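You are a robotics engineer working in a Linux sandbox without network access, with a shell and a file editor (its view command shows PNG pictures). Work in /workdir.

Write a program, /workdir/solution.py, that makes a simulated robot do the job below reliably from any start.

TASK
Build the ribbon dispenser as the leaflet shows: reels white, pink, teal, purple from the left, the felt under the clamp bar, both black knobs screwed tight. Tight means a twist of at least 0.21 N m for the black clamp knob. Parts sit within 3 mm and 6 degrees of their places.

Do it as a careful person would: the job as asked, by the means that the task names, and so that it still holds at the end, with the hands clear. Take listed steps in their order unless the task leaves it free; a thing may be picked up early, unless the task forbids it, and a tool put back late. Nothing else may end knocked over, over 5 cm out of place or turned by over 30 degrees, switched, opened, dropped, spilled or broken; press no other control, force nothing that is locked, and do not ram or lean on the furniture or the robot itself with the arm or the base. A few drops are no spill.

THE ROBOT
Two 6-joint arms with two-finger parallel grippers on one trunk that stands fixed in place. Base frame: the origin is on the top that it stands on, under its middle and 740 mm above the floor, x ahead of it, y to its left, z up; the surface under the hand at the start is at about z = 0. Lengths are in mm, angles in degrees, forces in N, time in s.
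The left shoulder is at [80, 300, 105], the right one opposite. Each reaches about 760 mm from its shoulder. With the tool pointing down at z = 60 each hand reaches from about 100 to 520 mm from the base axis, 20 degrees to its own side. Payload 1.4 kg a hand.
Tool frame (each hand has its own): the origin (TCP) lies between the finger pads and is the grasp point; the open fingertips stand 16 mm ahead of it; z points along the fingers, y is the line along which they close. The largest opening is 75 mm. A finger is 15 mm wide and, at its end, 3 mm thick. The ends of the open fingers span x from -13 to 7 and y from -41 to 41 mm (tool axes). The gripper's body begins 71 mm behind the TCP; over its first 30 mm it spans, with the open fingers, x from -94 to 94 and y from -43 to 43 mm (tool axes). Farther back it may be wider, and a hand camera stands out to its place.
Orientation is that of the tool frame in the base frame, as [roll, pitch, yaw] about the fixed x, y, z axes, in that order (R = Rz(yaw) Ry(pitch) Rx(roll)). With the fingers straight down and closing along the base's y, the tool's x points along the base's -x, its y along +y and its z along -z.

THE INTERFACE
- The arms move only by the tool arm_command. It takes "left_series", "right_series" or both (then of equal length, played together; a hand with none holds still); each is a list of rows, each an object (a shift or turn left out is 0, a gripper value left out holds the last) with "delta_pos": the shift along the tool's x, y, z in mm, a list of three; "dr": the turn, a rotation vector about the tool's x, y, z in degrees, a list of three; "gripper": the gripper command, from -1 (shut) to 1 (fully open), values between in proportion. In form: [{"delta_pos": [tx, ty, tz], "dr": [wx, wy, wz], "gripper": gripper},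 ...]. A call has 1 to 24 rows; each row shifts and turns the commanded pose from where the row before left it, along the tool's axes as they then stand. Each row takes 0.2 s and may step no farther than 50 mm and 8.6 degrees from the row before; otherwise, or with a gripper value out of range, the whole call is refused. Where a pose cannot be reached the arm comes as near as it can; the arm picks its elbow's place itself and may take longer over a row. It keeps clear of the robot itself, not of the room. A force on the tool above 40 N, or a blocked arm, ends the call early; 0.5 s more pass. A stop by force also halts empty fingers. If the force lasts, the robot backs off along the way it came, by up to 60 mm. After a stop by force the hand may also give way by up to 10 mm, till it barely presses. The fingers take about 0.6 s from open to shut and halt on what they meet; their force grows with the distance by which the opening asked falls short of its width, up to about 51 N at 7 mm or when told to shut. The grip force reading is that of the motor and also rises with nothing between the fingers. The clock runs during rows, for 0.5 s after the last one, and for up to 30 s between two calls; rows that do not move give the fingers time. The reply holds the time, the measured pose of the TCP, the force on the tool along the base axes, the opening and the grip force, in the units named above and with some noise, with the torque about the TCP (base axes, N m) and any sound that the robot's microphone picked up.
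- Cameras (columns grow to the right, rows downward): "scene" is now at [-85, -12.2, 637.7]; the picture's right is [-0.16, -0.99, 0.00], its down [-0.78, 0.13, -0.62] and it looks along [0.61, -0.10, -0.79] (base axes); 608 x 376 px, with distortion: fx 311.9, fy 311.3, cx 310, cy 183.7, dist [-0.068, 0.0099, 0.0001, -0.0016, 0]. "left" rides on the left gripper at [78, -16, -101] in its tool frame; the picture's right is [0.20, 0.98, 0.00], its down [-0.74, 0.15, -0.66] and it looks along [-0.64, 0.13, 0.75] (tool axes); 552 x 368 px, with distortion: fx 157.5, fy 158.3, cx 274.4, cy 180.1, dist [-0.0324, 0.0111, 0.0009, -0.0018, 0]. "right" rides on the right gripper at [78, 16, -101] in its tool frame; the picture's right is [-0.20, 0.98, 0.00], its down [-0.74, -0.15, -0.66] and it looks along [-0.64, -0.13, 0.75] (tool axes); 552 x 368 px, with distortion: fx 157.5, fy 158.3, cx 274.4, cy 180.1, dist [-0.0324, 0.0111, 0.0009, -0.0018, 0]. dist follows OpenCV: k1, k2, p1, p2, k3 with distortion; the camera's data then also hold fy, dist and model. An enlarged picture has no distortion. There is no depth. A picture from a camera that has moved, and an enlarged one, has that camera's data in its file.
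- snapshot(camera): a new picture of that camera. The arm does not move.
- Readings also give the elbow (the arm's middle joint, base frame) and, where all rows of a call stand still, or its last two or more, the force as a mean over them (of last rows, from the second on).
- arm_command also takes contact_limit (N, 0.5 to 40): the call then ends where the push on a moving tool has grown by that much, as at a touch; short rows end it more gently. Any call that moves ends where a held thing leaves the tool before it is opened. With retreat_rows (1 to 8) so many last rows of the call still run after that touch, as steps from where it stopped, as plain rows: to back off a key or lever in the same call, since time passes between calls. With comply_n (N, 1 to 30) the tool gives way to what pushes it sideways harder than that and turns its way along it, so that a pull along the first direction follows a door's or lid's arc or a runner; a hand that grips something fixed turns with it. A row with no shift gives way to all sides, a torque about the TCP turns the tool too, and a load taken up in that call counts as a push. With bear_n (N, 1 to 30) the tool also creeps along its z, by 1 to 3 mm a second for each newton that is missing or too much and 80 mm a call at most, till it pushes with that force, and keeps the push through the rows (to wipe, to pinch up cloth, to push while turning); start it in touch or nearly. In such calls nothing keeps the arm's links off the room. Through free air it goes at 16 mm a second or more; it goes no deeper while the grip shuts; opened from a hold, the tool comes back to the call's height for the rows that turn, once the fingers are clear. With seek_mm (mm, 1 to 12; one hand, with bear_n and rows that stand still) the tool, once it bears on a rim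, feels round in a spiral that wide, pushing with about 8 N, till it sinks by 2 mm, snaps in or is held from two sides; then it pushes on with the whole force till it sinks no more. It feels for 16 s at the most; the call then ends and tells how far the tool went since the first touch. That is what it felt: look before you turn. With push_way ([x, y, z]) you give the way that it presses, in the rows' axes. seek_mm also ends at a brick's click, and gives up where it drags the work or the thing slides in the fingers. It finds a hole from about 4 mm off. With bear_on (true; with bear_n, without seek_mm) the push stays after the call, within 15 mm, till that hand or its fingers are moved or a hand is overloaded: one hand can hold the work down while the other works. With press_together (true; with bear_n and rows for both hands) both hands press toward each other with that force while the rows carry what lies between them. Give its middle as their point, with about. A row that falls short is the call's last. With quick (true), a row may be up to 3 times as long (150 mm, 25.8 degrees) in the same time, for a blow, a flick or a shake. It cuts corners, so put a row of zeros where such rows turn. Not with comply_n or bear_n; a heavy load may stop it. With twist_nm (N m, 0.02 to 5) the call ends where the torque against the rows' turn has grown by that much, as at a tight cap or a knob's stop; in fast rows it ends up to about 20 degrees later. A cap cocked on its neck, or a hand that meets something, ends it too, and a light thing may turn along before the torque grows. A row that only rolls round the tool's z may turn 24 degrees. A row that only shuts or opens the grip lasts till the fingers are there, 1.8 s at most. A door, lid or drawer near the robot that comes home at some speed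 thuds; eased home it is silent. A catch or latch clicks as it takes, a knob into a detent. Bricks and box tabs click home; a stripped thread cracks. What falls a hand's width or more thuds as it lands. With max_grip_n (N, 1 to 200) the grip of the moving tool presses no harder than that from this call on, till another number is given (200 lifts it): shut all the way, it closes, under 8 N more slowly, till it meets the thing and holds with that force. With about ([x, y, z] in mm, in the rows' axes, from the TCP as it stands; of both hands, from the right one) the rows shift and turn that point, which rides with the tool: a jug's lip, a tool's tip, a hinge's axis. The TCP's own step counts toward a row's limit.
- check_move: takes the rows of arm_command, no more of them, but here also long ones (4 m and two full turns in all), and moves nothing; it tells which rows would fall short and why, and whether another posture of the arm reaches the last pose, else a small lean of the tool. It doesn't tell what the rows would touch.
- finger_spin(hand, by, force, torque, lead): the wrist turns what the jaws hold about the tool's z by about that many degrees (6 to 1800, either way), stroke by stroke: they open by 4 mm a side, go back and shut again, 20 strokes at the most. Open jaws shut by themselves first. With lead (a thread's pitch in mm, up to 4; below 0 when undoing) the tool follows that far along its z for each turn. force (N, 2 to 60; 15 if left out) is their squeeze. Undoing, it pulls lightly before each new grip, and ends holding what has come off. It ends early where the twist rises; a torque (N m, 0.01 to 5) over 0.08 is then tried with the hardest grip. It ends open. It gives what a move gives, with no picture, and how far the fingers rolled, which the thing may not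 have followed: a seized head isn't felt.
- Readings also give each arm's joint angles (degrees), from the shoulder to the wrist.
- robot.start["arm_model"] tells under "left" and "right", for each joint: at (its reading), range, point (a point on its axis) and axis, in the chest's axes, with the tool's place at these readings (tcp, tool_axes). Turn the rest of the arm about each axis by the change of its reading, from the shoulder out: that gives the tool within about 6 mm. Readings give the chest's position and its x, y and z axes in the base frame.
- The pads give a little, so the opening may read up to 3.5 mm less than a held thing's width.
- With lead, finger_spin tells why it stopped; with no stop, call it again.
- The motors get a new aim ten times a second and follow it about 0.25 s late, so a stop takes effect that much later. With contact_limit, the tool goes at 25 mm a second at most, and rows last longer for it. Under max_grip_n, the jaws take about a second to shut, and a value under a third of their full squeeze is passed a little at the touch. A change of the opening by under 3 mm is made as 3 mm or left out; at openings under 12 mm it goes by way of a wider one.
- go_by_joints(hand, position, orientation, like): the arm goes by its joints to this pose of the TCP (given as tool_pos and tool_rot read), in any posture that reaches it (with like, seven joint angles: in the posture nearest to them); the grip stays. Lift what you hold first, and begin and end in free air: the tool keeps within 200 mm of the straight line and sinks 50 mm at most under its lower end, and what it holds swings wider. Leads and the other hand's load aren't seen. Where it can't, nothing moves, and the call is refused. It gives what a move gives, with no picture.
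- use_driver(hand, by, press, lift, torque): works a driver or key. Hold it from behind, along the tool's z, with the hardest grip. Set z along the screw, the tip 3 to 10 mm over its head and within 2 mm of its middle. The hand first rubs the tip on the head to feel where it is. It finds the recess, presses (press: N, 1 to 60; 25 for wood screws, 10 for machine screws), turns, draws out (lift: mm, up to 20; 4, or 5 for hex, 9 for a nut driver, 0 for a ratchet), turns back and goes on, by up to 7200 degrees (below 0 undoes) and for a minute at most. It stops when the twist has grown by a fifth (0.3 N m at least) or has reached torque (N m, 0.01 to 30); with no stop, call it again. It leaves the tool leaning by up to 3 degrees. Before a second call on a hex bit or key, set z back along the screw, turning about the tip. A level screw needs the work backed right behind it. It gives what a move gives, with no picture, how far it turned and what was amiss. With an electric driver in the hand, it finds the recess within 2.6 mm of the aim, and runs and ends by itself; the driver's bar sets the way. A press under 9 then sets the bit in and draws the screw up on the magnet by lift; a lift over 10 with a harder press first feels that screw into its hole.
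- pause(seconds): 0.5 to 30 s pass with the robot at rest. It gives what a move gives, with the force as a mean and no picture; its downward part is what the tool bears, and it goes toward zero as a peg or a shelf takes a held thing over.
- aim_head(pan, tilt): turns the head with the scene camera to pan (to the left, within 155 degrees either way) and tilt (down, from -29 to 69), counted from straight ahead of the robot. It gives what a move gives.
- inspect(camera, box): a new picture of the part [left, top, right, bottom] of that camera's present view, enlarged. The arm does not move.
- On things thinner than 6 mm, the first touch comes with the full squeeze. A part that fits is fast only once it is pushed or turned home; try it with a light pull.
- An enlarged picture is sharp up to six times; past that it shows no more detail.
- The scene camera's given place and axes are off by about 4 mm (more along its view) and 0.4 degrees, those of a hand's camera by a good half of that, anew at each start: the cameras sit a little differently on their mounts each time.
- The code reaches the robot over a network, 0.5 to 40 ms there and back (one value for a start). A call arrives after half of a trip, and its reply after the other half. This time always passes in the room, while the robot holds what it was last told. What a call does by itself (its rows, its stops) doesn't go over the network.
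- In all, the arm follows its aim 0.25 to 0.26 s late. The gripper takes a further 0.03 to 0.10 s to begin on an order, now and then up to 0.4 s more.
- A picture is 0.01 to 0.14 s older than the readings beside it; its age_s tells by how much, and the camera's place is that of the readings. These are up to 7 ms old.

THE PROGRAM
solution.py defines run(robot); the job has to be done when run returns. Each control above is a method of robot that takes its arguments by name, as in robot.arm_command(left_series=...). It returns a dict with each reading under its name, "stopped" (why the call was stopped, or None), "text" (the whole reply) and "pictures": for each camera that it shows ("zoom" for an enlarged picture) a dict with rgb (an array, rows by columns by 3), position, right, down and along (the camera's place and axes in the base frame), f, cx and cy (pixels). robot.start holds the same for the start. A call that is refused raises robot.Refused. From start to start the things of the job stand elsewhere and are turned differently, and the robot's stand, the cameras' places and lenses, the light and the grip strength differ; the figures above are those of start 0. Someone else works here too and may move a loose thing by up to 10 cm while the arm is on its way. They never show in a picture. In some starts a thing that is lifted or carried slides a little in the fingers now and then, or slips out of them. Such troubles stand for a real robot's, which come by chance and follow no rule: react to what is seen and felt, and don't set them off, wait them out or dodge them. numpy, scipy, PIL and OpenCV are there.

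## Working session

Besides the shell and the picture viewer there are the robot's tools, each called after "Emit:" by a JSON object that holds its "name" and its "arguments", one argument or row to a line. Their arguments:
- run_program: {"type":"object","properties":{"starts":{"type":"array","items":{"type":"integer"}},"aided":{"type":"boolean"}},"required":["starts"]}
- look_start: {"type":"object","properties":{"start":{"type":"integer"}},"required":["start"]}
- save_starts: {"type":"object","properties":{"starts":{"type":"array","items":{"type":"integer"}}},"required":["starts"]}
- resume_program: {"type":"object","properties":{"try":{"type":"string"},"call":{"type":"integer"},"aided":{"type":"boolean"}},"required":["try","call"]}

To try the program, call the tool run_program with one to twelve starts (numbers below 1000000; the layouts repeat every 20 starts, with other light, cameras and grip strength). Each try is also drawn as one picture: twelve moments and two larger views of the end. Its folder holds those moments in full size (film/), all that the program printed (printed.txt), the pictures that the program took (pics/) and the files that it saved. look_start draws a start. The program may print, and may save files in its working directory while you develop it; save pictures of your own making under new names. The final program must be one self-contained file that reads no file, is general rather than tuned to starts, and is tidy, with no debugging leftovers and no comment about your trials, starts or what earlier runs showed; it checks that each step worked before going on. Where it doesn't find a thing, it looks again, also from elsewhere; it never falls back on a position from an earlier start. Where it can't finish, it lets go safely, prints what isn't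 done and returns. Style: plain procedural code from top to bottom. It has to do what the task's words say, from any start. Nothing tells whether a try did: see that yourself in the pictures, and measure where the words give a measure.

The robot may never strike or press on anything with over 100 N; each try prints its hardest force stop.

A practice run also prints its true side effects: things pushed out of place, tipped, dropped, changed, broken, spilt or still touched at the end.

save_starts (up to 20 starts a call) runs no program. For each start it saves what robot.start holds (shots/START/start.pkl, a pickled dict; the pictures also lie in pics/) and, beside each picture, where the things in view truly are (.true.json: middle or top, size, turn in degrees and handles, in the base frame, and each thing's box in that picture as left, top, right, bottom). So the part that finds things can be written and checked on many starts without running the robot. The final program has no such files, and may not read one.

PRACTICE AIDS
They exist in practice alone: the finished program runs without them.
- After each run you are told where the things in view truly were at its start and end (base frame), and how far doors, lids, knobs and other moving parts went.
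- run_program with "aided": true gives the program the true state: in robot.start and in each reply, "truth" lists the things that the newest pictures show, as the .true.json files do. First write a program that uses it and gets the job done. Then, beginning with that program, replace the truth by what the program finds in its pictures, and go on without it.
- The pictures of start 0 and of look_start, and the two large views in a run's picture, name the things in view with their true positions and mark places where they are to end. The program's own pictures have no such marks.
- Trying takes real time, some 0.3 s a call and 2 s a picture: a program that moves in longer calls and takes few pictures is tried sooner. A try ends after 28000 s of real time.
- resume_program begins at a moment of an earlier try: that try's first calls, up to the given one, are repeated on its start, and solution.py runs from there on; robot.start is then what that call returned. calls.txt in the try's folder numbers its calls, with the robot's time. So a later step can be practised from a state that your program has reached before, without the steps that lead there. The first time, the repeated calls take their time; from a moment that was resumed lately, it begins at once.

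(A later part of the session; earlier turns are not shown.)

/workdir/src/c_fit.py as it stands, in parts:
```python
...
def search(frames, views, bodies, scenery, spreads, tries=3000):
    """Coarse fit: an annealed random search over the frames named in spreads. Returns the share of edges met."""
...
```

```bash
cd /workdir && echo == 26; grep -E "PLAN|MISS|GRIP|HELD|FINAL" runs/025_start26/log.txt | awk '/PLAN knob/{f=1} f' | cut -c1-100 | head -53 | awk 'NR<22 || NR%3==0'; echo == 32; grep -E "PLAN|MISS|GRIP|HELD|FINAL" runs/025_start32/log.txt | awk '/PLAN teal/{f=1} f' | cut -c1-100 | head -25
```

```text
== 26
 107.8 PLAN knob 1 -0.0 right tilt 5 pick [-0. -5.  0.] seat 0
 125.7 GRIP knob 1 [-0.24 -0.59  0.39  0.08 -0.08  0.  ]
 128.4 HELD knob 1 [-0.03  0.25  1.09  0.09  0.07  0.11]
 132.3 MISS [-2.36 -3.48 11.43 -0.04 -0.08  0.06] 4.3 hover 0
 134.8 MISS [-0.36  0.07  0.91 -0.02 -0.05  0.08] 0.5 hover 0
 136.2 MISS [ 0.35  1.31  4.14  0.25 -0.23  0.1 ] 4.1 dip 0
 137.4 MISS [ 0.36  1.35  4.13  0.25 -0.23  0.1 ] 4.1 dip 0
 139.0 MISS [-0.64  0.5  -1.85 -0.27  0.04  0.1 ] 0.8 hover 0
 140.2 MISS [ 0.08  1.56  4.71 -0.04 -0.13  0.11] 4.7 dip 1
 141.5 MISS [ 0.07  1.5   4.16  0.45 -0.44  0.1 ] 4.2 dip 1
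 143.1 MISS [ 0.24  1.83  0.97 -0.02 -0.27 -0.03] 2.3 hover 0
 144.1 MISS [-0.28  1.08  0.19 -0.28 -0.1  -0.01] 1.4 hover 0
 145.1 MISS [-1.96 -0.49 -2.65 -0.58  0.33  0.05] 2.5 hover 0
 146.1 MISS [ 0.13  0.42 -1.73  0.01 -0.06 -0.  ] 0.5 hover 0
 147.3 MISS [ 0.35  0.25  2.82  0.21 -0.17 -0.02] 2.8 dip 2
 148.3 MISS [ 0.29  0.1   2.39  0.3   0.   -0.03] 2.4 dip 2
 149.8 MISS [ 0.3  -0.39  0.95  0.31  0.01 -0.04] 0.5 hover 0
 151.2 MISS [ 0.72 -0.46  4.61  0.29 -0.21 -0.03] 4.6 dip 3
 152.4 MISS [-0.   -0.66  2.28  0.08  0.15 -0.01] 2.3 dip 3
 154.0 MISS [ 0.8  -0.26  0.26  0.04  0.2  -0.01] 1.0 hover 0
 155.0 MISS [ 0.87 -0.22  0.6   0.06  0.16 -0.02] 1.1 hover 0
 158.0 MISS [-0.36  0.13  0.59  0.17 -0.21  0.22] 0.5 hover 0
 162.0 MISS [-1.8  -0.34 -0.74 -0.03 -0.27  0.01] 2.3 hover 0
 165.0 MISS [-0.07 -0.11  0.63 -0.18  0.14 -0.01] 0.1 hover 0
 169.3 MISS [ 1.38 -0.98  2.72  0.19  0.14 -0.1 ] 1.7 hover 0
 172.7 MISS [ 0.59  0.84  4.17  0.1   0.12 -0.13] 4.2 dip 6
 176.4 MISS [-0.77  2.11 -1.18 -0.14  0.16  0.21] 2.6 hover 0
 179.8 MISS [ 0.55  0.26  3.93  0.65 -0.34 -0.13] 3.9 dip 7
 183.8 MISS [ 0.92  1.79  4.24  0.22 -0.05 -0.1 ] 4.2 dip 8
 188.0 MISS [ 0.85 -1.55 -0.98 -0.38  0.34 -0.07] 1.9 hover 0
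 191.4 MISS [-0.21 -0.17  6.12  0.03 -0.   -0.05] 0.0 lower 0
== 32
 727.6 PLAN teal -0.0 right tilt 25 pick [  0.09 -25.     0.33] seat 0
 736.4 GRIP teal [ 0.12 -0.45  0.36  0.22  0.06  0.12]
 739.6 HELD teal [ 1.74  0.1   2.62 -0.18 -0.46  0.16]
 744.5 MISS [  0.29  -0.73   7.24 -12.98   1.2    1.36] 5.3 hover 0
 746.9 MISS [-1.34  0.66 -1.22 -0.54  0.07 -0.34] 0.9 hover 0
 751.8 MISS [ 0.77  0.13  3.    0.43 -0.43  0.03] 3.1 dip 0
 753.1 MISS [-0.4  -1.45  0.34  0.02 -0.26  0.  ] 0.4 dip 0
 755.0 MISS [ 0.91 -0.43 31.3  -0.01 -0.42  1.01] 0.0 lower 0
 756.6 MISS [ 0.48  0.14 27.57  0.09 -0.13  0.14] 2.3 lower 0
 757.8 MISS [-0.32 -0.47 23.17  0.01  0.01 -0.16] 5.3 lower 0
 759.3 MISS [ 0.3   0.42 19.56  0.13 -0.1  -0.31] 4.6 lower 0
 760.6 MISS [-0.96  0.52 15.35 -0.25  0.04 -0.19] 5.4 lower 0
 762.1 MISS [ 0.3   1.4  11.33 -0.07 -0.19  0.22] 4.8 lower 0
 763.6 MISS [ 1.25  1.13  8.27  0.09 -0.26  0.1 ] 5.0 lower 0
 764.9 MISS [ 1.25  1.12  8.21  0.48 -0.63  0.09] 5.9 lower 0
 769.0 MISS [ 1.12 -0.19  8.46  0.4  -0.68 -0.15] 8.9 lower 1
 772.9 MISS [-0.09 -0.39  8.73  0.62 -0.61 -0.37] 6.3 lower 2
 776.8 MISS [ 0.38 -0.6   8.66  0.35 -0.56 -0.32] 6.3 lower 3
 780.7 MISS [ 0.47  0.45  8.43  0.27 -0.46 -0.05] 5.9 lower 4
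 784.6 MISS [-0.01 -0.4   8.79  0.18 -0.76 -0.12] 5.8 lower 5
 788.5 MISS [ 0.56 -0.02  8.46  0.25 -0.52 -0.05] 6.4 lower 6
 792.4 MISS [-0.53 -0.84  8.55  0.14 -0.25 -0.14] 5.7 lower 7
 796.5 MISS [ 1.1   0.1   8.39  0.03 -0.22  0.3 ] 6.1 lower 8
 800.4 MISS [ 0.94 -0.36  8.4   0.01 -0.84  0.18] 5.8 lower 9
 803.2 FINAL teal [ 0.12  0.53  0.37 -0.34 -0.   -0.21] 0.97
```

```bash
cd /workdir && cat > sl.py <<'E'
import sys,re,glob
import numpy as np
for d in sorted(sum([glob.glob('runs/'+a+'*') for a in sys.argv[1:]],[])):
    name=None; held=False; out=[]
    for l in open(d+'/log.txt'):
        w=l.split()
        if len(w)<2: continue
        if w[1]=='PLAN': name=l.split('PLAN ')[1]; name=' '.join(name.split()[:2]) if name.startswith(('upr','knob')) else name.split()[0]; held=False
        if w[1]=='GRIP': held=True
        if w[1]=='FINAL': held=False
        if w[1]=='fit' and name:
            m=re.search(r' (?:'+name+r'|slip): \[([^\]]*)\]',l)
            if m:
                v=np.array(m.group(1).split(),float)
                if np.linalg.norm(v[:3])>(2.5 if held else 8) or np.linalg.norm(v[3:5] if 'knob' in name else v[3:])>(2.5 if held else 6): out.append(f"   {w[0]} {name} {'held' if held else 'lying'} {np.round(v,1)}")
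    print(d); print('\n'.join(out[:8]))
E
python3 sl.py 023 025
```

```text
runs/023_start0

runs/023_start11
   480.3 upright 3 held [ 2.4 -0.5  0.6 -0.1 -2.1 -0.2]
runs/023_start14
   663.5 pink held [ 0.1  0.1 -2.8  0.4  0.   0.2]
runs/023_start19
   501.1 upright 2 held [ 1.9  0.2 -2.2 -0.  -1.3 -0.1]
runs/023_start4
   745.2 teal held [-0.4 -0.4 -4.1 -0.6  0.   0.6]
   847.3 purple held [ 0.1  0.  -3.   0.2  0.   0.2]
runs/023_start5

runs/025_start21

runs/025_start22
   563.1 upright 2 held [ 2.8  0.1 -4.3 -0.3 -1.4  0.2]
   588.3 upright 5 held [ 1.5 -0.1 -2.7 -0.4  0.2  0. ]
runs/025_start23
   68.0 felt held [-0.   0.2 -1.   3.2  0.   0. ]
runs/025_start26

runs/025_start29

runs/025_start30
   59.9 felt held [-0.   0.2 -2.3  3.5 -0.2 -0. ]
   92.1 felt held [-0.1  0.2 -0.8  3.2 -0.  -0.1]
   96.0 felt held [ 0.   0.2 -1.2  3.3 -0.  -0. ]
   97.7 felt held [-0.2 -0.2 -0.6  6.8 -0.  -0.4]
   101.8 felt held [ 0.1  0.8 -2.   2.8  0.   0.2]
   103.5 felt held [-0.2  0.1 -1.1  7.   0.1 -0.2]
runs/025_start32

runs/025_start33

runs/025_start35

runs/025_start37
```

```bash
cd /workdir; wc -l src/*.py; cat src/0_head.py src/1_dbg.py src/a_geom.py src/b_parts.py
```

```text
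    9 src/0_head.py
   19 src/1_dbg.py
  145 src/a_geom.py
  106 src/b_parts.py
  181 src/c_fit.py
  154 src/d_arm.py
  101 src/e_look.py
  128 src/f_route.py
  237 src/g_handle.py
   76 src/h_screw.py
  206 src/i_find.py
   70 src/j_main.py
 1432 total
"""Builds the ribbon dispenser."""
import cv2
import numpy as np
from scipy.spatial import ConvexHull
from scipy.spatial.transform import Rotation

SPACING = 1.5


import os, pickle, time  # DBG
np.set_printoptions(precision=2, suppress=True, linewidth=250)  # DBG
def log(job, *a):  # DBG
    with open('log.txt', 'a') as f: print(f"{job['reply']['t']:6.1f}", *a, file=f)  # DBG
def shot(job, view, bodies, others):  # DBG
    n = job['nshot'] = job.get('nshot', 0) + 1  # DBG
    im = (255 * (view['rgb'][:, :, ::-1] / 255.) ** 0.75).astype(np.uint8)  # DBG
    for b in bodies:  # DBG
        px, nr, w, _ = visible_edges(job['frames'], view, b, others)  # DBG
        if not len(px): continue  # DBG
        m, c = match_edges(view, px, nr, 2)  # DBG
        for p, mm, cc in zip(px, m, c): cv2.circle(im, tuple(int(v) for v in np.round(p * 16)), 10, (0, 255, 0) if abs(mm) < 1.3 and cc > 0.15 else (0, 0, 255), -1, cv2.LINE_AA, 4)  # DBG
    os.makedirs('o', exist_ok=True); cv2.imwrite(f'o/{n:03d}.jpg', im)  # DBG
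    pickle.dump(dict(view={k: v for k, v in view.items() if k not in ('smooth', 'distances', 'rgb')}, png=cv2.imencode('.png', view['rgb'])[1], frames=job['frames'], holder=job['holder'], arms=job['arms']), open(f'o/{n:03d}.pkl', 'wb'))  # DBG
    log(job, '   shot', n)  # DBG
def checkpoint(job, name):  # DBG
    pickle.dump({k: v for k, v in job.items() if k not in ('robot', 'reply')}, open(f'cp_{name}.pkl', 'wb')); log(job, 'CHECKPOINT', name)  # DBG
def restore(robot, path):  # DBG
    job = pickle.load(open('/workdir/runs/' + path, 'rb')); job['robot'] = robot; job['nshot'] = 0; take_reading(job, robot.start); return job  # DBG
# ---------------------------------------------------------------- poses

def pose(position=(0, 0, 0), x=0.0, y=0.0, z=0.0):
    """A 4x4 pose: turned about the fixed x, y and z axes (degrees), then shifted."""
    T = np.eye(4)
    T[:3, :3] = Rotation.from_euler("xyz", [x, y, z], degrees=True).as_matrix()
    T[:3, 3] = position
    return T


def inv(T):
    return np.linalg.inv(T)


def carry(T, points):
    return np.asarray(points, float) @ T[:3, :3].T + T[:3, 3]


def moved(T, shift):
    """T shifted along the axes that it is given in."""
    return pose(shift) @ T


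def nudged(T, step):
    """T shifted and turned in its own axes by [mm, mm, mm, degrees, degrees, degrees]."""
    D = np.eye(4)
    D[:3, :3] = cv2.Rodrigues(np.radians(np.asarray(step[3:], float)))[0]
    D[:3, 3] = step[:3]
    return T @ D


def step_between(A, B):
    """The step that nudges A to B."""
    D = inv(A) @ B
    return np.r_[D[:3, 3], Rotation.from_matrix(D[:3, :3]).as_rotvec(degrees=True)]


def heading(T):
    return np.degrees(np.arctan2(T[1, 0], T[0, 0]))


def lean(T):
    return np.degrees(np.arccos(np.clip(T[2, 2], -1, 1)))


def unit(v):
    v = np.asarray(v, float)
    return v / (np.linalg.norm(v, axis=-1, keepdims=True) + 1e-12)


# ---------------------------------------------------------------- shapes
# A shape lists edge samples, round sides (whose outline depends on the viewer) and convex solids (which hide
# what lies behind them). An edge sample is a row: point, tangent, the normals of its two faces, weight.

def edge(a, b, face1, face2, weight=1.0, margin=0.7):
    a, b = np.asarray(a, float), np.asarray(b, float)
    length = np.linalg.norm(b - a)
    count = max(2, int(length / SPACING))
    along = np.linspace(margin, length - margin, count)[:, None]
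    rest = np.r_[unit(b - a), unit(face1), unit(face2), weight]
    return np.c_[a + along * unit(b - a), np.tile(rest, (count, 1))]


def ring(centre, radius, face, hole=False, weight=1.0):
    """A circular edge of a flat face with the normal `face`."""
    face = unit(face)
    u = unit(np.cross(face, np.roll(face, 1)))
    count = max(20, int(2 * np.pi * radius / SPACING))
    angle = np.arange(count)[:, None] * 2 * np.pi / count
    out = np.cos(angle) * u + np.sin(angle) * np.cross(face, u)
    faces = np.tile(face, (count, 1))
    return np.c_[centre + radius * out, np.cross(face, out), faces, faces if hole else out, np.full(count, weight)]


def solid(points):
    """The bounding planes and corners of the convex hull of points."""
    points = np.asarray(points, float)
    planes = ConvexHull(points).equations
    return planes[np.unique(planes.round(4), axis=0, return_index=True)[1]], points


def prism(outline, low, high, axis):
    """The two copies of a flat outline at low and high along axis."""
    outline = np.asarray(outline, float)
    return [np.insert(outline, axis, level, axis=1) for level in (low, high)]


def prism_edges(outline, low, high, axis, weights=(1.0, 1.0), ribs=()):
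    """The edges of a prism: both outlines and the ribs at the listed corners. The outline runs anticlockwise."""
    outline = np.asarray(outline, float)
    run = np.roll(outline, -1, axis=0) - outline
    sides = np.insert(np.c_[run[:, 1], -run[:, 0]], axis, 0, axis=1)
    ends = prism(outline, low, high, axis)
    rows = [edge(ends[0][i], ends[1][i], sides[i - 1], sides[i]) for i in ribs]
    for corners, sign, weight in zip(ends, (-1, 1), weights):
        for i in range(len(outline) if weight else 0):
            rows.append(edge(corners[i - 1], corners[i], sign * np.eye(3)[axis], sides[i - 1], weight))
    return rows


def rectangle(half_x, half_y, x=0.0, y=0.0):
    return np.array([(-half_x, -half_y), (half_x, -half_y), (half_x, half_y), (-half_x, half_y)]) + (x, y)


def circle(radius, x=0.0, y=0.0, count=20):
    angle = np.arange(count) * 2 * np.pi / count
    return np.c_[x + radius * np.cos(angle), y + radius * np.sin(angle)]


def shape(edges=(), solids=(), rounds=()):
    return {"edges": np.vstack([np.zeros((0, 13)), *edges]), "rounds": list(rounds),
            "solids": [solid(np.vstack(points)) for points in solids]}


def outline_samples(form, eye):
    """The edge samples of a shape that face a viewer at eye (in the shape's axes)."""
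    rows = [form["edges"]]
    for start, end, radius, weight in form["rounds"]:
        axis = unit(np.subtract(end, start))
        toward = eye - start - axis * np.dot(eye - start, axis)
        distance = np.linalg.norm(toward)
        if distance > 1.5 * radius:
            toward, cosine = toward / distance, radius / distance
            for sign in (-1, 1):
                out = cosine * toward + sign * np.sqrt(1 - cosine ** 2) * np.cross(axis, toward)
                rows.append(edge(start + radius * out, end + radius * out, toward, -toward, weight, 0.3))
    rows = np.vstack(rows)
    sight = unit(eye - rows[:, :3])
    facing = np.c_[np.sum(sight * rows[:, 6:9], axis=1), np.sum(sight * rows[:, 9:12], axis=1)]
    rows = rows.copy()
    crease = (facing.min(axis=1) > 0) & (np.sum(rows[:, 6:9] * rows[:, 9:12], axis=1) < 0.99)
    rows[crease, 12] *= 0.4
    return rows[facing.max(axis=1) > 0.03]


def hidden_by(planes, eye, points, grown):
    """Which sight lines from eye to points pass through a convex solid, grown by so many mm."""
    start = planes[:, :3] @ eye + planes[:, 3] - grown
    slope = (points - eye) @ planes[:, :3].T
    crossing = -start / np.where(np.abs(slope) < 1e-9, 1e-9, slope)
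    enter = np.where(slope < 0, crossing, 0).max(axis=1)
    leave = np.where(slope >= 0, crossing, 1).min(axis=1)
    return np.maximum(enter, 0) < np.minimum(leave, 1)


# ---------------------------------------------------------------- the parts (mm)
# Every part's x points away from the robot and its y to the left, as the part sits in the finished dispenser.

UP = np.array([0.0, 0.0, 1.0])
BASE_TOP, SLOT_X, SLOT_PITCH = 24.0, 29.8, 43.4
STUD_X, STUD_Y, STUD_TOP = -54.2, 104.0, 50.0
THICKNESS = {"felt": 5.0, "bar": 8.0}
CLAMP_TOP = BASE_TOP + THICKNESS["felt"] + THICKNESS["bar"]
TAB, UPRIGHT_TOP, AXLE_HEIGHT = 12.0, 78.0, 59.0
KNOB_HEIGHT, REEL_RADIUS = 13.0, 26.0
BOARD_TOP, BATTEN_TOP = 8.0, 16.0
BOARDS = ("base", "rack", "tray")
REEL_ORDER = ("white", "pink", "teal", "purple")
PARTS = ("felt", "bar", "knob 1", "knob 2", *(f"upright {k}" for k in range(1, 6)), *REEL_ORDER)


def base_shape():
    outline = rectangle(77.15, 124.65)
    edges, rounds = prism_edges(outline, 0, BASE_TOP, 2, (0, 0.4)), []
    for k in range(-2, 3):
        rim = prism(rectangle(30.3, 6.3, SLOT_X, k * SLOT_PITCH), 0, BASE_TOP, 2)[1]
        edges += [edge(rim[i - 1], rim[i], UP, UP) for i in range(4)]
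    for side in (-1, 1):
        tip = np.array([STUD_X, side * STUD_Y, STUD_TOP])
        edges.append(ring(tip, 2.0, UP, hole=True, weight=0.5))
        rounds.append((tip - 12 * UP, tip - 2 * UP, 3.0, 2.0))
    return shape(edges, [prism(outline, 0, BASE_TOP, 2)], rounds)


def strip_shape(thickness):
    outline = rectangle(11, 118)
    edges = prism_edges(outline, 0, thickness, 2, (0.7, 1), range(4))
    edges += [ring((0, side * STUD_Y, thickness), 3.7, UP, hole=True, weight=2) for side in (-1, 1)]
    return shape(edges, [prism(outline, 0, thickness, 2)])


def upright_shape():
    half = [(29.75, 0), (29.75, 12.45), (39.7, 12.45), (39.7, 44.7), (21.85, UPRIGHT_TOP), (9, UPRIGHT_TOP), (4.1, 70), (4.1, 55.5)]
    mirrored = [(-x, z) for x, z in half[::-1]]
    pieces = [half[:2] + mirrored[-2:], half[2:4] + [(33.9, 55.5), (-33.9, 55.5)] + mirrored[-4:-2], half[3:], mirrored[:5]]
    return shape(prism_edges(half + mirrored, -5.84, 5.84, 1, ribs=range(16)), [prism(p, -5.84, 5.84, 1) for p in pieces])


def reel_shape():
    axis = np.array([0.0, 1.0, 0.0])
    edges, rounds = [], [(-10 * axis, 10 * axis, 23.4, 1.0)]
    solids = [prism(circle(23.4), -13.5, 13.5, 1)]
    for out in (axis, -axis):
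        edges += [ring(15.1 * out, REEL_RADIUS, out), ring(13.5 * out, REEL_RADIUS, -out, weight=0.7)]
        rounds.append((15.5 * out, 20 * out, 3.4, 1.0))
        solids.append(prism(circle(REEL_RADIUS, count=32), 13.5 * out[1], 15.1 * out[1], 1))
    return shape(edges, solids, rounds)


def knob_shape():
    top = KNOB_HEIGHT * UP
    edges = [ring(top, 13.6, UP), ring(0 * UP, 13.6, -UP, weight=0.6), ring(top, 3.27, UP, hole=True, weight=2)]
    return shape(edges, [prism(circle(13.6), 0, KNOB_HEIGHT, 2)], [(0 * UP, top, 13.6, 1.0)])


def rack_shape():
    """The board on which the strips lie, on battens, and the uprights stand, in a slotted block."""
    board, block = rectangle(115, 134.7), rectangle(45, 110, 55)
    edges = prism_edges(board, 0, BOARD_TOP, 2, (0, 0.5))
    edges[2][:, 12] *= 0.2
    return shape(edges, [prism(board, 0, BOARD_TOP, 2), prism(block, 0, 16, 2)])


def tray_shape():
    board = rectangle(100, 125)
    return shape(prism_edges(board, 0, BOARD_TOP, 2, (0, 0.5)), [prism(board, 0, BOARD_TOP, 2)])


def finger_shape(side):
    """A finger, with y counted from its pad."""
    flip, near = np.array([1, side, 1.0]), (1, 0, 0)
    lines = [((5.7, 3.45, 13), (5.75, 7.7, -11)), ((5.95, 9.2, -15.5), (5.8, 24, -50.5)), ((-10.5, 0.25, 10.9), (-32, 1.05, -13.4))]
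    edges = [edge(flip * start, flip * end, near, near) for start, end in lines]
    levels = [(16, -7, 0.2, 3), (-13, -37, 1.2, 7.5), (-53, -85, 2.5, 25), (-72, -92, 3, 25)]
    slices = [flip * [(x, y, z) for x in (far, 5.7) for y in (inner, outer)] for z, far, inner, outer in levels]
    return shape(edges, [slices[:2], slices[1:]])


def camera_shape(side):
    """The hand's camera on its stalk."""
    stalk = [prism(rectangle(7, 7, 90, -18 * side), -130, -120, 2)[0], prism(rectangle(7, 7, -12), -165, -145, 2)[0]]
    return shape(solids=[prism(rectangle(17, 15, 87, -18 * side), -128, -98, 2), stalk])


SHAPES = {"base": base_shape(), "felt": strip_shape(THICKNESS["felt"]), "bar": strip_shape(THICKNESS["bar"]),
          "upright": upright_shape(), "reel": reel_shape(), "knob": knob_shape(), "rack": rack_shape(),
          "tray": tray_shape()}
STUDS_AND_BACKDROP = shape(solids=[*(prism(circle(3, STUD_X, y, 4), 0, STUD_TOP, 2) for y in (-STUD_Y, STUD_Y)),
                                   prism([(155, 0), (500, 0), (500, 270), (350, 270)], -220, 220, 1),
                                   prism(rectangle(150, 600, 330), 0, 75, 2)])
SIDE = {"left": 1, "right": -1}
FINGERS = {side: finger_shape(side) for side in (-1, 1)}
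PALM = shape(solids=[prism(rectangle(51, 45, -44), -101, -66, 2), prism(circle(36, -44, count=12), -250, -100, 2)])
SHOULDER_X, SHOULDER_Y = 60.0, 300.0
FEET = shape(solids=[prism(circle(60, count=8), 0, 60, 2),
                     *(prism(rectangle(37, 101, SHOULDER_X, y), 0, 5, 2) for y in (-SHOULDER_Y, SHOULDER_Y))])
SHOULDERS = shape(solids=[prism(circle(38, SHOULDER_X, y, 12), 0, 30, 2) + prism(circle(62, SHOULDER_X, y, 12), 75, 140, 2)
                          for y in (-SHOULDER_Y, SHOULDER_Y)])
CAMERAS = {hand: camera_shape(side) for hand, side in SIDE.items()}
```

```bash
cd /workdir; cat src/c_fit.py src/d_arm.py
```

```text
# ---------------------------------------------------------------- pictures and fitting shapes to them
# Poses are chains of named frames and fixed transforms. A view is a picture with its camera's chain. A body is a
# shape with its chain. Fitting changes the named frames until the bodies' edges lie on the pictures' edges.

def chained(frames, chain):
    T = np.eye(4)
    for link in chain:
        T = T @ (frames[link] if isinstance(link, str) else link)
    return T


def camera_pose(picture):
    T = np.eye(4)
    axes = np.c_[picture["right"], picture["down"], picture["along"]]
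    T[:3, :3] = Rotation.from_matrix(axes).as_matrix()
    T[:3, 3] = picture["position"]
    return T


def make_view(picture, chain):
    rgb = np.ascontiguousarray(picture["rgb"][:, :, :3])
    return {"chain": chain, "rgb": rgb, "smooth": cv2.GaussianBlur(rgb.astype(np.float32), (0, 0), 0.8),
            "focal": np.array([picture["f"], picture.get("fy", picture["f"])], float),
            "centre": np.array([picture["cx"], picture["cy"]], float) - 0.5,
            "dist": np.array(picture.get("dist", np.zeros(5)), float), "size": np.array(rgb.shape[1::-1])}


def project(view, points):
    """Pixels of points given in the camera's axes."""
    xy = np.clip(points[:, :2] / np.maximum(points[:, 2:], 1.0), -3, 3)
    k1, k2, p1, p2, k3 = view["dist"]
    x, y = xy.T
    r2 = x * x + y * y
    gain = 1 + r2 * (k1 + r2 * (k2 + r2 * k3))
    bent = np.c_[x * gain + 2 * p1 * x * y + p2 * (r2 + 2 * x * x), y * gain + 2 * p2 * x * y + p1 * (r2 + 2 * y * y)]
    return bent * view["focal"] + view["centre"]


def sample(image, pixels):
    pixels = np.asarray(pixels, np.float32)
    return cv2.remap(image, pixels[..., 0], pixels[..., 1], cv2.INTER_LINEAR, borderMode=cv2.BORDER_REPLICATE)


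def edge_distances(view):
    """For each of 12 edge directions, how far every pixel is from an edge of about that direction."""
    if "distances" not in view:
        level = cv2.GaussianBlur(np.log(view["smooth"] + 20), (0, 0), 0.8)
        gx, gy = cv2.Scharr(level, cv2.CV_32F, 1, 0) / 32, cv2.Scharr(level, cv2.CV_32F, 0, 1) / 32
        best = np.argmax(gx ** 2 + gy ** 2, axis=2)[:, :, None]
        gx, gy = np.take_along_axis(gx, best, 2)[:, :, 0], np.take_along_axis(gy, best, 2)[:, :, 0]
        low = max(0.018, 3 * np.median(np.hypot(gx, gy))) * 1e4
        found = cv2.Canny((gx * 1e4).astype(np.int16), (gy * 1e4).astype(np.int16), low, 1.6 * low, L2gradient=True)
        direction = np.degrees(np.arctan2(gy, gx))
        maps = []
        for k in range(12):
            fitting = (found > 0) & (np.abs((direction - 15 * k + 90) % 180 - 90) < 17)
            distance = cv2.distanceTransform((~fitting).astype(np.uint8), cv2.DIST_L2, 3)
            maps.append(np.pad(np.minimum(distance, 99), 1, constant_values=99))
        view["distances"] = np.array(maps)
    return view["distances"]


def visible_edges(frames, view, body, scenery, free=()):
    """A body's visible edge samples in a view: pixels, normals, weights and the pixels' slopes by the free frames."""
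    camera, T = chained(frames, view["chain"]), chained(frames, body["chain"])
    rows = outline_samples(body["shape"], carry(inv(T), camera[:3, 3]))
    world = carry(T, rows[:, :3])
    local = carry(inv(camera), world)
    pixels = project(view, local)
    keep = (local[:, 2] > 20) & np.all((pixels > 2) & (pixels < view["size"] - 3), axis=1)
    for other in [body] + [b for b in scenery if b["name"] != body["name"] and b["spares"] != view["chain"][0]]:
        if not keep.any():
            break
        back = inv(chained(frames, other["chain"]))
        for planes, _ in other["shape"]["solids"]:
            grown = -0.15 if other is body else other["halo"]
            keep[keep] = ~hidden_by(planes, carry(back, camera[:3, 3]), carry(back, world[keep]), grown)
    rows, world, local, pixels = rows[keep], world[keep], local[keep], pixels[keep]
    run = project(view, local + 0.1 * rows[:, 3:6] @ (camera[:3, :3].T @ T[:3, :3]).T) - pixels
    weights = rows[:, 12] * np.minimum(1, np.linalg.norm(run, axis=1) * 10 * SPACING / 5)
    by_point = np.stack([project(view, local + 0.01 * camera[k, :3]) - pixels for k in range(3)], axis=2) * 100
    slopes = np.zeros((len(rows), 2, 6 * len(free)))
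    for chain, sign in ((body["chain"], 1), (view["chain"], -1)):
        for i, link in enumerate(chain):
            if isinstance(link, str) and link in free:
                F, k = chained(frames, chain[:i + 1]), 6 * list(free).index(link)
                swing = np.radians(np.cross(F[:3, :3].T, (world - F[:3, 3])[:, None]))
                slopes[:, :, k:k + 3] += sign * by_point @ F[:3, :3]
                slopes[:, :, k + 3:k + 6] += sign * by_point @ swing.transpose(0, 2, 1)
    return pixels, unit(run[:, ::-1] * (1, -1)), weights, slopes


def match_edges(view, pixels, normals, reach):
    """For each sample, how far along its normal the likeliest picture edge lies, and how clear that edge is."""
    steps = np.arange(-reach - 2, reach + 3)
    lines = pixels[:, None] + steps[:, None] * normals[:, None]
    along = 1.3 * (normals[:, ::-1] * (1, -1))[:, None]
    colours = (sample(view["smooth"], lines - along) + sample(view["smooth"], lines)
               + sample(view["smooth"], lines + along)) / 3
    change = (colours[:, 2:] - colours[:, :-2]) / (colours.mean(axis=(1, 2), keepdims=True) + 20)
    strength = np.linalg.norm(change, axis=2)
    before, middle, after = strength[:, :-2], strength[:, 1:-1], strength[:, 2:]
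    clear = np.where((middle >= before) & (middle > after), np.clip((middle - 0.03) / 0.15, 0, 1), 0)
    merit = clear * (1 + np.minimum(middle, 1)) * np.exp(-(steps[2:-2] / reach) ** 2)
    at = np.arange(len(pixels)), merit.argmax(axis=1)
    bend = np.minimum(before[at] - 2 * middle[at] + after[at], -1e-6)
    return steps[2:-2][at[1]] + np.clip(0.5 * (before[at] - after[at]) / bend, -0.5, 0.5), clear[at]


def search(frames, views, bodies, scenery, spreads, tries=3000):
    """Coarse fit: an annealed random search over the frames named in spreads. Returns the share of edges met."""
    random = np.random.default_rng(0)
    sigma = np.concatenate(list(spreads.values()))
    tables = []
    for view in views:
        seen = [visible_edges(frames, view, body, scenery, spreads) for body in bodies]
        pixels, normals, weights, slopes = (np.concatenate(part) for part in zip(*seen))
        if weights.sum() > 5:
            pick = np.searchsorted(np.cumsum(weights), np.linspace(0.002, 0.998, 160) * weights.sum())
            turn = np.round(np.degrees(np.arctan2(normals[pick, 1], normals[pick, 0])) / 15).astype(int) % 12
            tables.append((edge_distances(view), pixels[pick], turn, slopes[pick] * sigma, weights.sum()))
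    if not tables:
        return 0.0
    _, sway, ways = np.linalg.svd(np.vstack([t[3].reshape(-1, len(sigma)) for t in tables]), full_matrices=False)
    sway = sway / np.sqrt(160 * len(tables)) + 1e-6
    guesses = random.normal(size=(tries, len(sigma))) * 1.2
    guesses[0] = 0
    blur = max(3.0, 0.25 * np.sqrt(np.sum(sway[:3] ** 2)))
    while True:
        score = 0.0
        for distances, pixels, turn, slopes, weight in tables:
            spots = (guesses @ (slopes @ ways.T).reshape(-1, len(sigma)).T).reshape(len(guesses), -1, 2) + pixels + 1.5
            column = np.clip(spots[..., 0], 0, distances.shape[2] - 1).astype(int)
            row = np.clip(spots[..., 1], 0, distances.shape[1] - 1).astype(int)
            score = score + weight * np.mean(1 / (1 + (distances[turn, row, column] / blur) ** 2), axis=1)
        score = score / sum(t[4] for t in tables)
        order = np.argsort(0.004 * np.sum(guesses ** 2, axis=1) - score)
        if blur < 1.3:
            break
        best = guesses[order[:tries // 40]]
        jitter = np.minimum(0.6, 0.9 * blur / sway) * random.uniform(0.2, 1, size=(14 * len(best), 1))
        guesses = np.vstack([best, np.repeat(best, 14, axis=0) + jitter * random.normal(size=jitter.shape)])
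        blur *= 0.82
    for name, step in zip(spreads, (guesses[order[0]] @ ways * sigma).reshape(-1, 6)):
        frames[name] = nudged(frames[name], step)
    return score[order[0]]


def refine(frames, views, bodies, scenery, spreads, expected, reaches=(6, 4, 3, 2, 2)):
    """Fine fit by robust least squares, drawn toward the expected frames. Returns each body's share of edges met."""
    prior = 1 / np.concatenate(list(spreads.values())) ** 2
    for reach in reaches:
        slopes, misses, weights, met = [np.zeros((0, len(prior)))], [[]], [[]], {b["name"]: [0, 0] for b in bodies}
        for view in views:
            for body in bodies:
                pixels, normals, weight, slope = visible_edges(frames, view, body, scenery, spreads)
                if len(pixels):
                    miss, clear = match_edges(view, pixels, normals, reach)
                    slopes.append(np.einsum("ni,nij->nj", normals, slope))
                    misses.append(miss)
                    weights.append(weight * clear)
                    met[body["name"]][0] += np.sum(weight * (clear > 0.15) * (np.abs(miss) < 1.3))
                    met[body["name"]][1] += np.sum(weight)
        slopes, misses, weights = np.vstack(slopes), np.concatenate(misses), np.concatenate(weights)
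        drift = np.concatenate([step_between(expected[name], frames[name]) for name in spreads])
        step = np.zeros(len(prior))
        for width in (0.5 * reach, 0.35 * reach, 0.3 * reach):
            trust = 0.25 * weights / (1 + ((misses - slopes @ step) / width) ** 2)
            normal = slopes.T @ (slopes * trust[:, None]) + np.diag(prior)
            step = np.linalg.solve(normal, slopes.T @ (trust * misses) - prior * drift)
        for name, part in zip(spreads, step.reshape(-1, 6)):
            frames[name] = nudged(frames[name], part)
    doubt = dict(zip(spreads, np.sqrt(np.diag(np.linalg.inv(normal))).reshape(-1, 6)))
    return {name: good / max(total, 15) for name, (good, total) in met.items()}, doubt


def make_body(name, form, chain, halo=1.0, spares=None):
    """A body hides what lies behind it or within its halo, except from the camera that it spares."""
    return {"name": name, "shape": form, "chain": chain, "halo": halo, "spares": spares}


# ---------------------------------------------------------------- the arms
# Readings come from the motors and differ from the true pose. Each arm keeps an estimate of that difference (six
# joint offsets and a shift), which is renewed whenever its camera has placed the hand. Goals are true poses.

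JOINTS = [0, 1, 3, 4, 5, 6]
OFFSET_SPREAD = np.array([1, 1, 1, 1.5, 1.5, 1.5, 3, 3, 3]) ** 2


class Failed(Exception):
    """A step of the job did not work."""


def make_arm(start, hand):
    model, chest = start["arm_model"][hand], np.array(start["chest position"])
    rest = pose(model["tcp"] + chest)
    rest[:3, :3] = Rotation.from_matrix(np.transpose(model["tool_axes"])).as_matrix()
    return {"at": np.array(model["at"])[JOINTS], "range": np.array(model["range"])[JOINTS], "rest": rest,
            "point": np.array(model["point"])[JOINTS] + chest, "axis": unit(np.array(model["axis"])[JOINTS]),
            "offsets": np.zeros(9), "aim": pose(start[hand + "_tool_pos"], *start[hand + "_tool_rot"]),
            "holds": None, "lag": np.full(6, 0.15), "way": 0.0}


def forward(arm, joints):
    """The tool's pose at these joint angles, its slopes by them (mm and degrees a degree), and the joints' places."""
    T, axes, points = np.eye(4), [], []
    for axis, point, angle in zip(arm["axis"], arm["point"], joints - arm["at"]):
        axes.append(T[:3, :3] @ axis)
        points.append(carry(T, point))
        turn = np.eye(4)
        turn[:3, :3] = cv2.Rodrigues(axis * np.radians(angle))[0]
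        turn[:3, 3] = point - turn[:3, :3] @ point
        T = T @ turn
    T = T @ arm["rest"]
    return T, np.vstack([np.radians(np.cross(axes, T[:3, 3] - points)).T, np.transpose(axes)]), np.array(points)


def gap(A, B):
    """The shift and turn from A to B along the base's axes."""
    return np.r_[B[:3, 3] - A[:3, 3], np.degrees(cv2.Rodrigues(B[:3, :3] @ A[:3, :3].T)[0].ravel())]


def bridged(A, shift_and_turn):
    """A shifted and turned along the base's axes."""
    return nudged(A, (np.reshape(shift_and_turn, (2, 3)) @ A[:3, :3]).ravel())


def solve_joints(arm, goal, joints=None):
    """Joint angles for a pose, and the least room (degrees) that they leave; far below 0 if it is out of reach."""
    joints = np.array(arm["at"] if joints is None else joints, float)
    weight = np.array([1, 1, 1, 4, 4, 4.0])
    for _ in range(40):
        T, slopes, _ = forward(arm, joints)
        miss, slopes = gap(T, goal) * weight, slopes * weight[:, None]
        if np.linalg.norm(miss) < 0.02:
            room = np.minimum(joints - arm["range"][:, 0], arm["range"][:, 1] - joints)
            return joints, np.min(room - (0, 0, 22, 0, 0, 0))
        step = np.linalg.solve(slopes.T @ slopes + 0.01 * np.eye(6), slopes.T @ miss)
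        joints += step * min(1, 20 / np.abs(step).max())
        joints[2] = max(joints[2], 4)
    return joints, -100.0


def offset_slopes(arm, joints):
    return np.c_[forward(arm, joints)[1], np.eye(6, 3)]


def take_reading(job, reply):
    job["reply"] = reply
    for hand, arm in job["arms"].items():
        arm["read"] = pose(reply[hand + "_tool_pos"], *reply[hand + "_tool_rot"])
        arm["joints"] = np.array(reply[hand + "_joint angles"])[JOINTS]
        arm["opening"] = reply[hand + "_gripper_width"]
        job["frames"][hand] = bridged(arm["read"], offset_slopes(arm, arm["joints"]) @ arm["offsets"])
    return reply


def learn_offsets(job, hand):
    """Renew the arm's offsets so that they explain where its camera has just placed the hand."""
    arm = job["arms"][hand]
    slopes = offset_slopes(arm, arm["joints"])
    miss = gap(arm["read"], job["frames"][hand]) - slopes @ arm["offsets"]
    spread = slopes * OFFSET_SPREAD
    arm["offsets"] += spread.T @ np.linalg.solve(spread @ slopes.T + 1e-6 * np.eye(6), miss)


def as_read(arm, goal):
    """The reading at which the tool truly is at goal."""
    joints = solve_joints(arm, goal, arm["joints"])[0] - arm["offsets"][:6]
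    return bridged(goal, -offset_slopes(arm, joints) @ arm["offsets"])


def rows_between(A, B, stride, turn=7.0):
    whole = gap(A, B)
    count = int(max(1, np.ceil(np.linalg.norm(whole[:3]) / stride), np.ceil(np.linalg.norm(whole[3:]) / turn)))
    stations = [bridged(A, whole * k / count) for k in range(count + 1)]
    steps = [step_between(a, b) for a, b in zip(stations, stations[1:])]
    return [{"delta_pos": s[:3].tolist(), "dr": s[3:].tolist()} for s in steps]


def grip_value(opening):
    return float(np.clip(opening / 37.5 - 1, -1, 1))


def lifted(arm, T, height, tilt):
    """T raised to height, with the fingers tilted away from the shoulder by so many degrees more."""
    outward = unit((T[:3, 3] - arm["point"][0]) * (1, 1, 0))
    return bridged(T, np.r_[0, 0, max(0, height - T[2, 3]), tilt * np.cross(outward, UP)])


def within_reach(arm, aim):
    """The aim, tilted as little as it takes to keep the joints off their ends."""
    for tilt in range(0, 31, 3):
        tilted = lifted(arm, aim, aim[2, 3], tilt)
        if solve_joints(arm, tilted, arm["joints"])[1] > 0.5:
            return tilted
    return aim


def send(job, hand, aims, stride=30.0, opening=None):
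    """Lead the commanded pose through aims (as read). Returns why the arm stopped short, or None."""
    arm, rows = job["arms"][hand], []
    for aim in aims:
        aim = within_reach(arm, aim)
        rows += rows_between(arm["aim"], aim, stride)
        arm["aim"] = aim
    if opening is not None:
        rows[0]["gripper"] = grip_value(opening)
    for first in range(0, len(rows), 24):
        reply = take_reading(job, job["robot"].arm_command(**{hand + "_series": rows[first:first + 24]}))
        log(job, 'send', hand, len(rows), 'at', job["frames"][hand][:3, 3], 'lag', gap(arm["read"], arm["aim"]), 'F', reply[hand + "_contact_force"], 'w', arm["opening"], reply["stopped"] or '', [l for l in reply["text"].split("\n") if not l.startswith(('left_','right_','chest','head','t:'))] or '')  # DBG
        if reply["stopped"] or "out of reach" in reply["text"]:
            arm["aim"] = arm["read"]
            return reply["stopped"] or "out of reach"
    return None


def move(job, hand, *goals, **options):
    """Move through true poses."""
    arm = job["arms"][hand]
    return send(job, hand, [as_read(arm, goal) for goal in goals], **options)


def set_grip(job, hand, opening, force=200):
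    rows = [{"gripper": grip_value(opening)}]
    reply = take_reading(job, job["robot"].arm_command(**{hand + "_series": rows}, max_grip_n=force))
    log(job, 'grip', hand, opening, '->', reply[hand + "_gripper_width"], reply[hand + "_grasp_force"], 'F', reply[hand + "_contact_force"], reply["stopped"] or '')  # DBG
    return job["arms"][hand]["opening"]


def pointing(position, yaw=0.0, tilt=0.0):
    """A tool pose: fingers down, closing along y and the camera at -x; then tilted forward and turned by yaw."""
    return pose(position, y=-tilt, z=yaw) @ np.diag([-1.0, 1, -1, 1])
```

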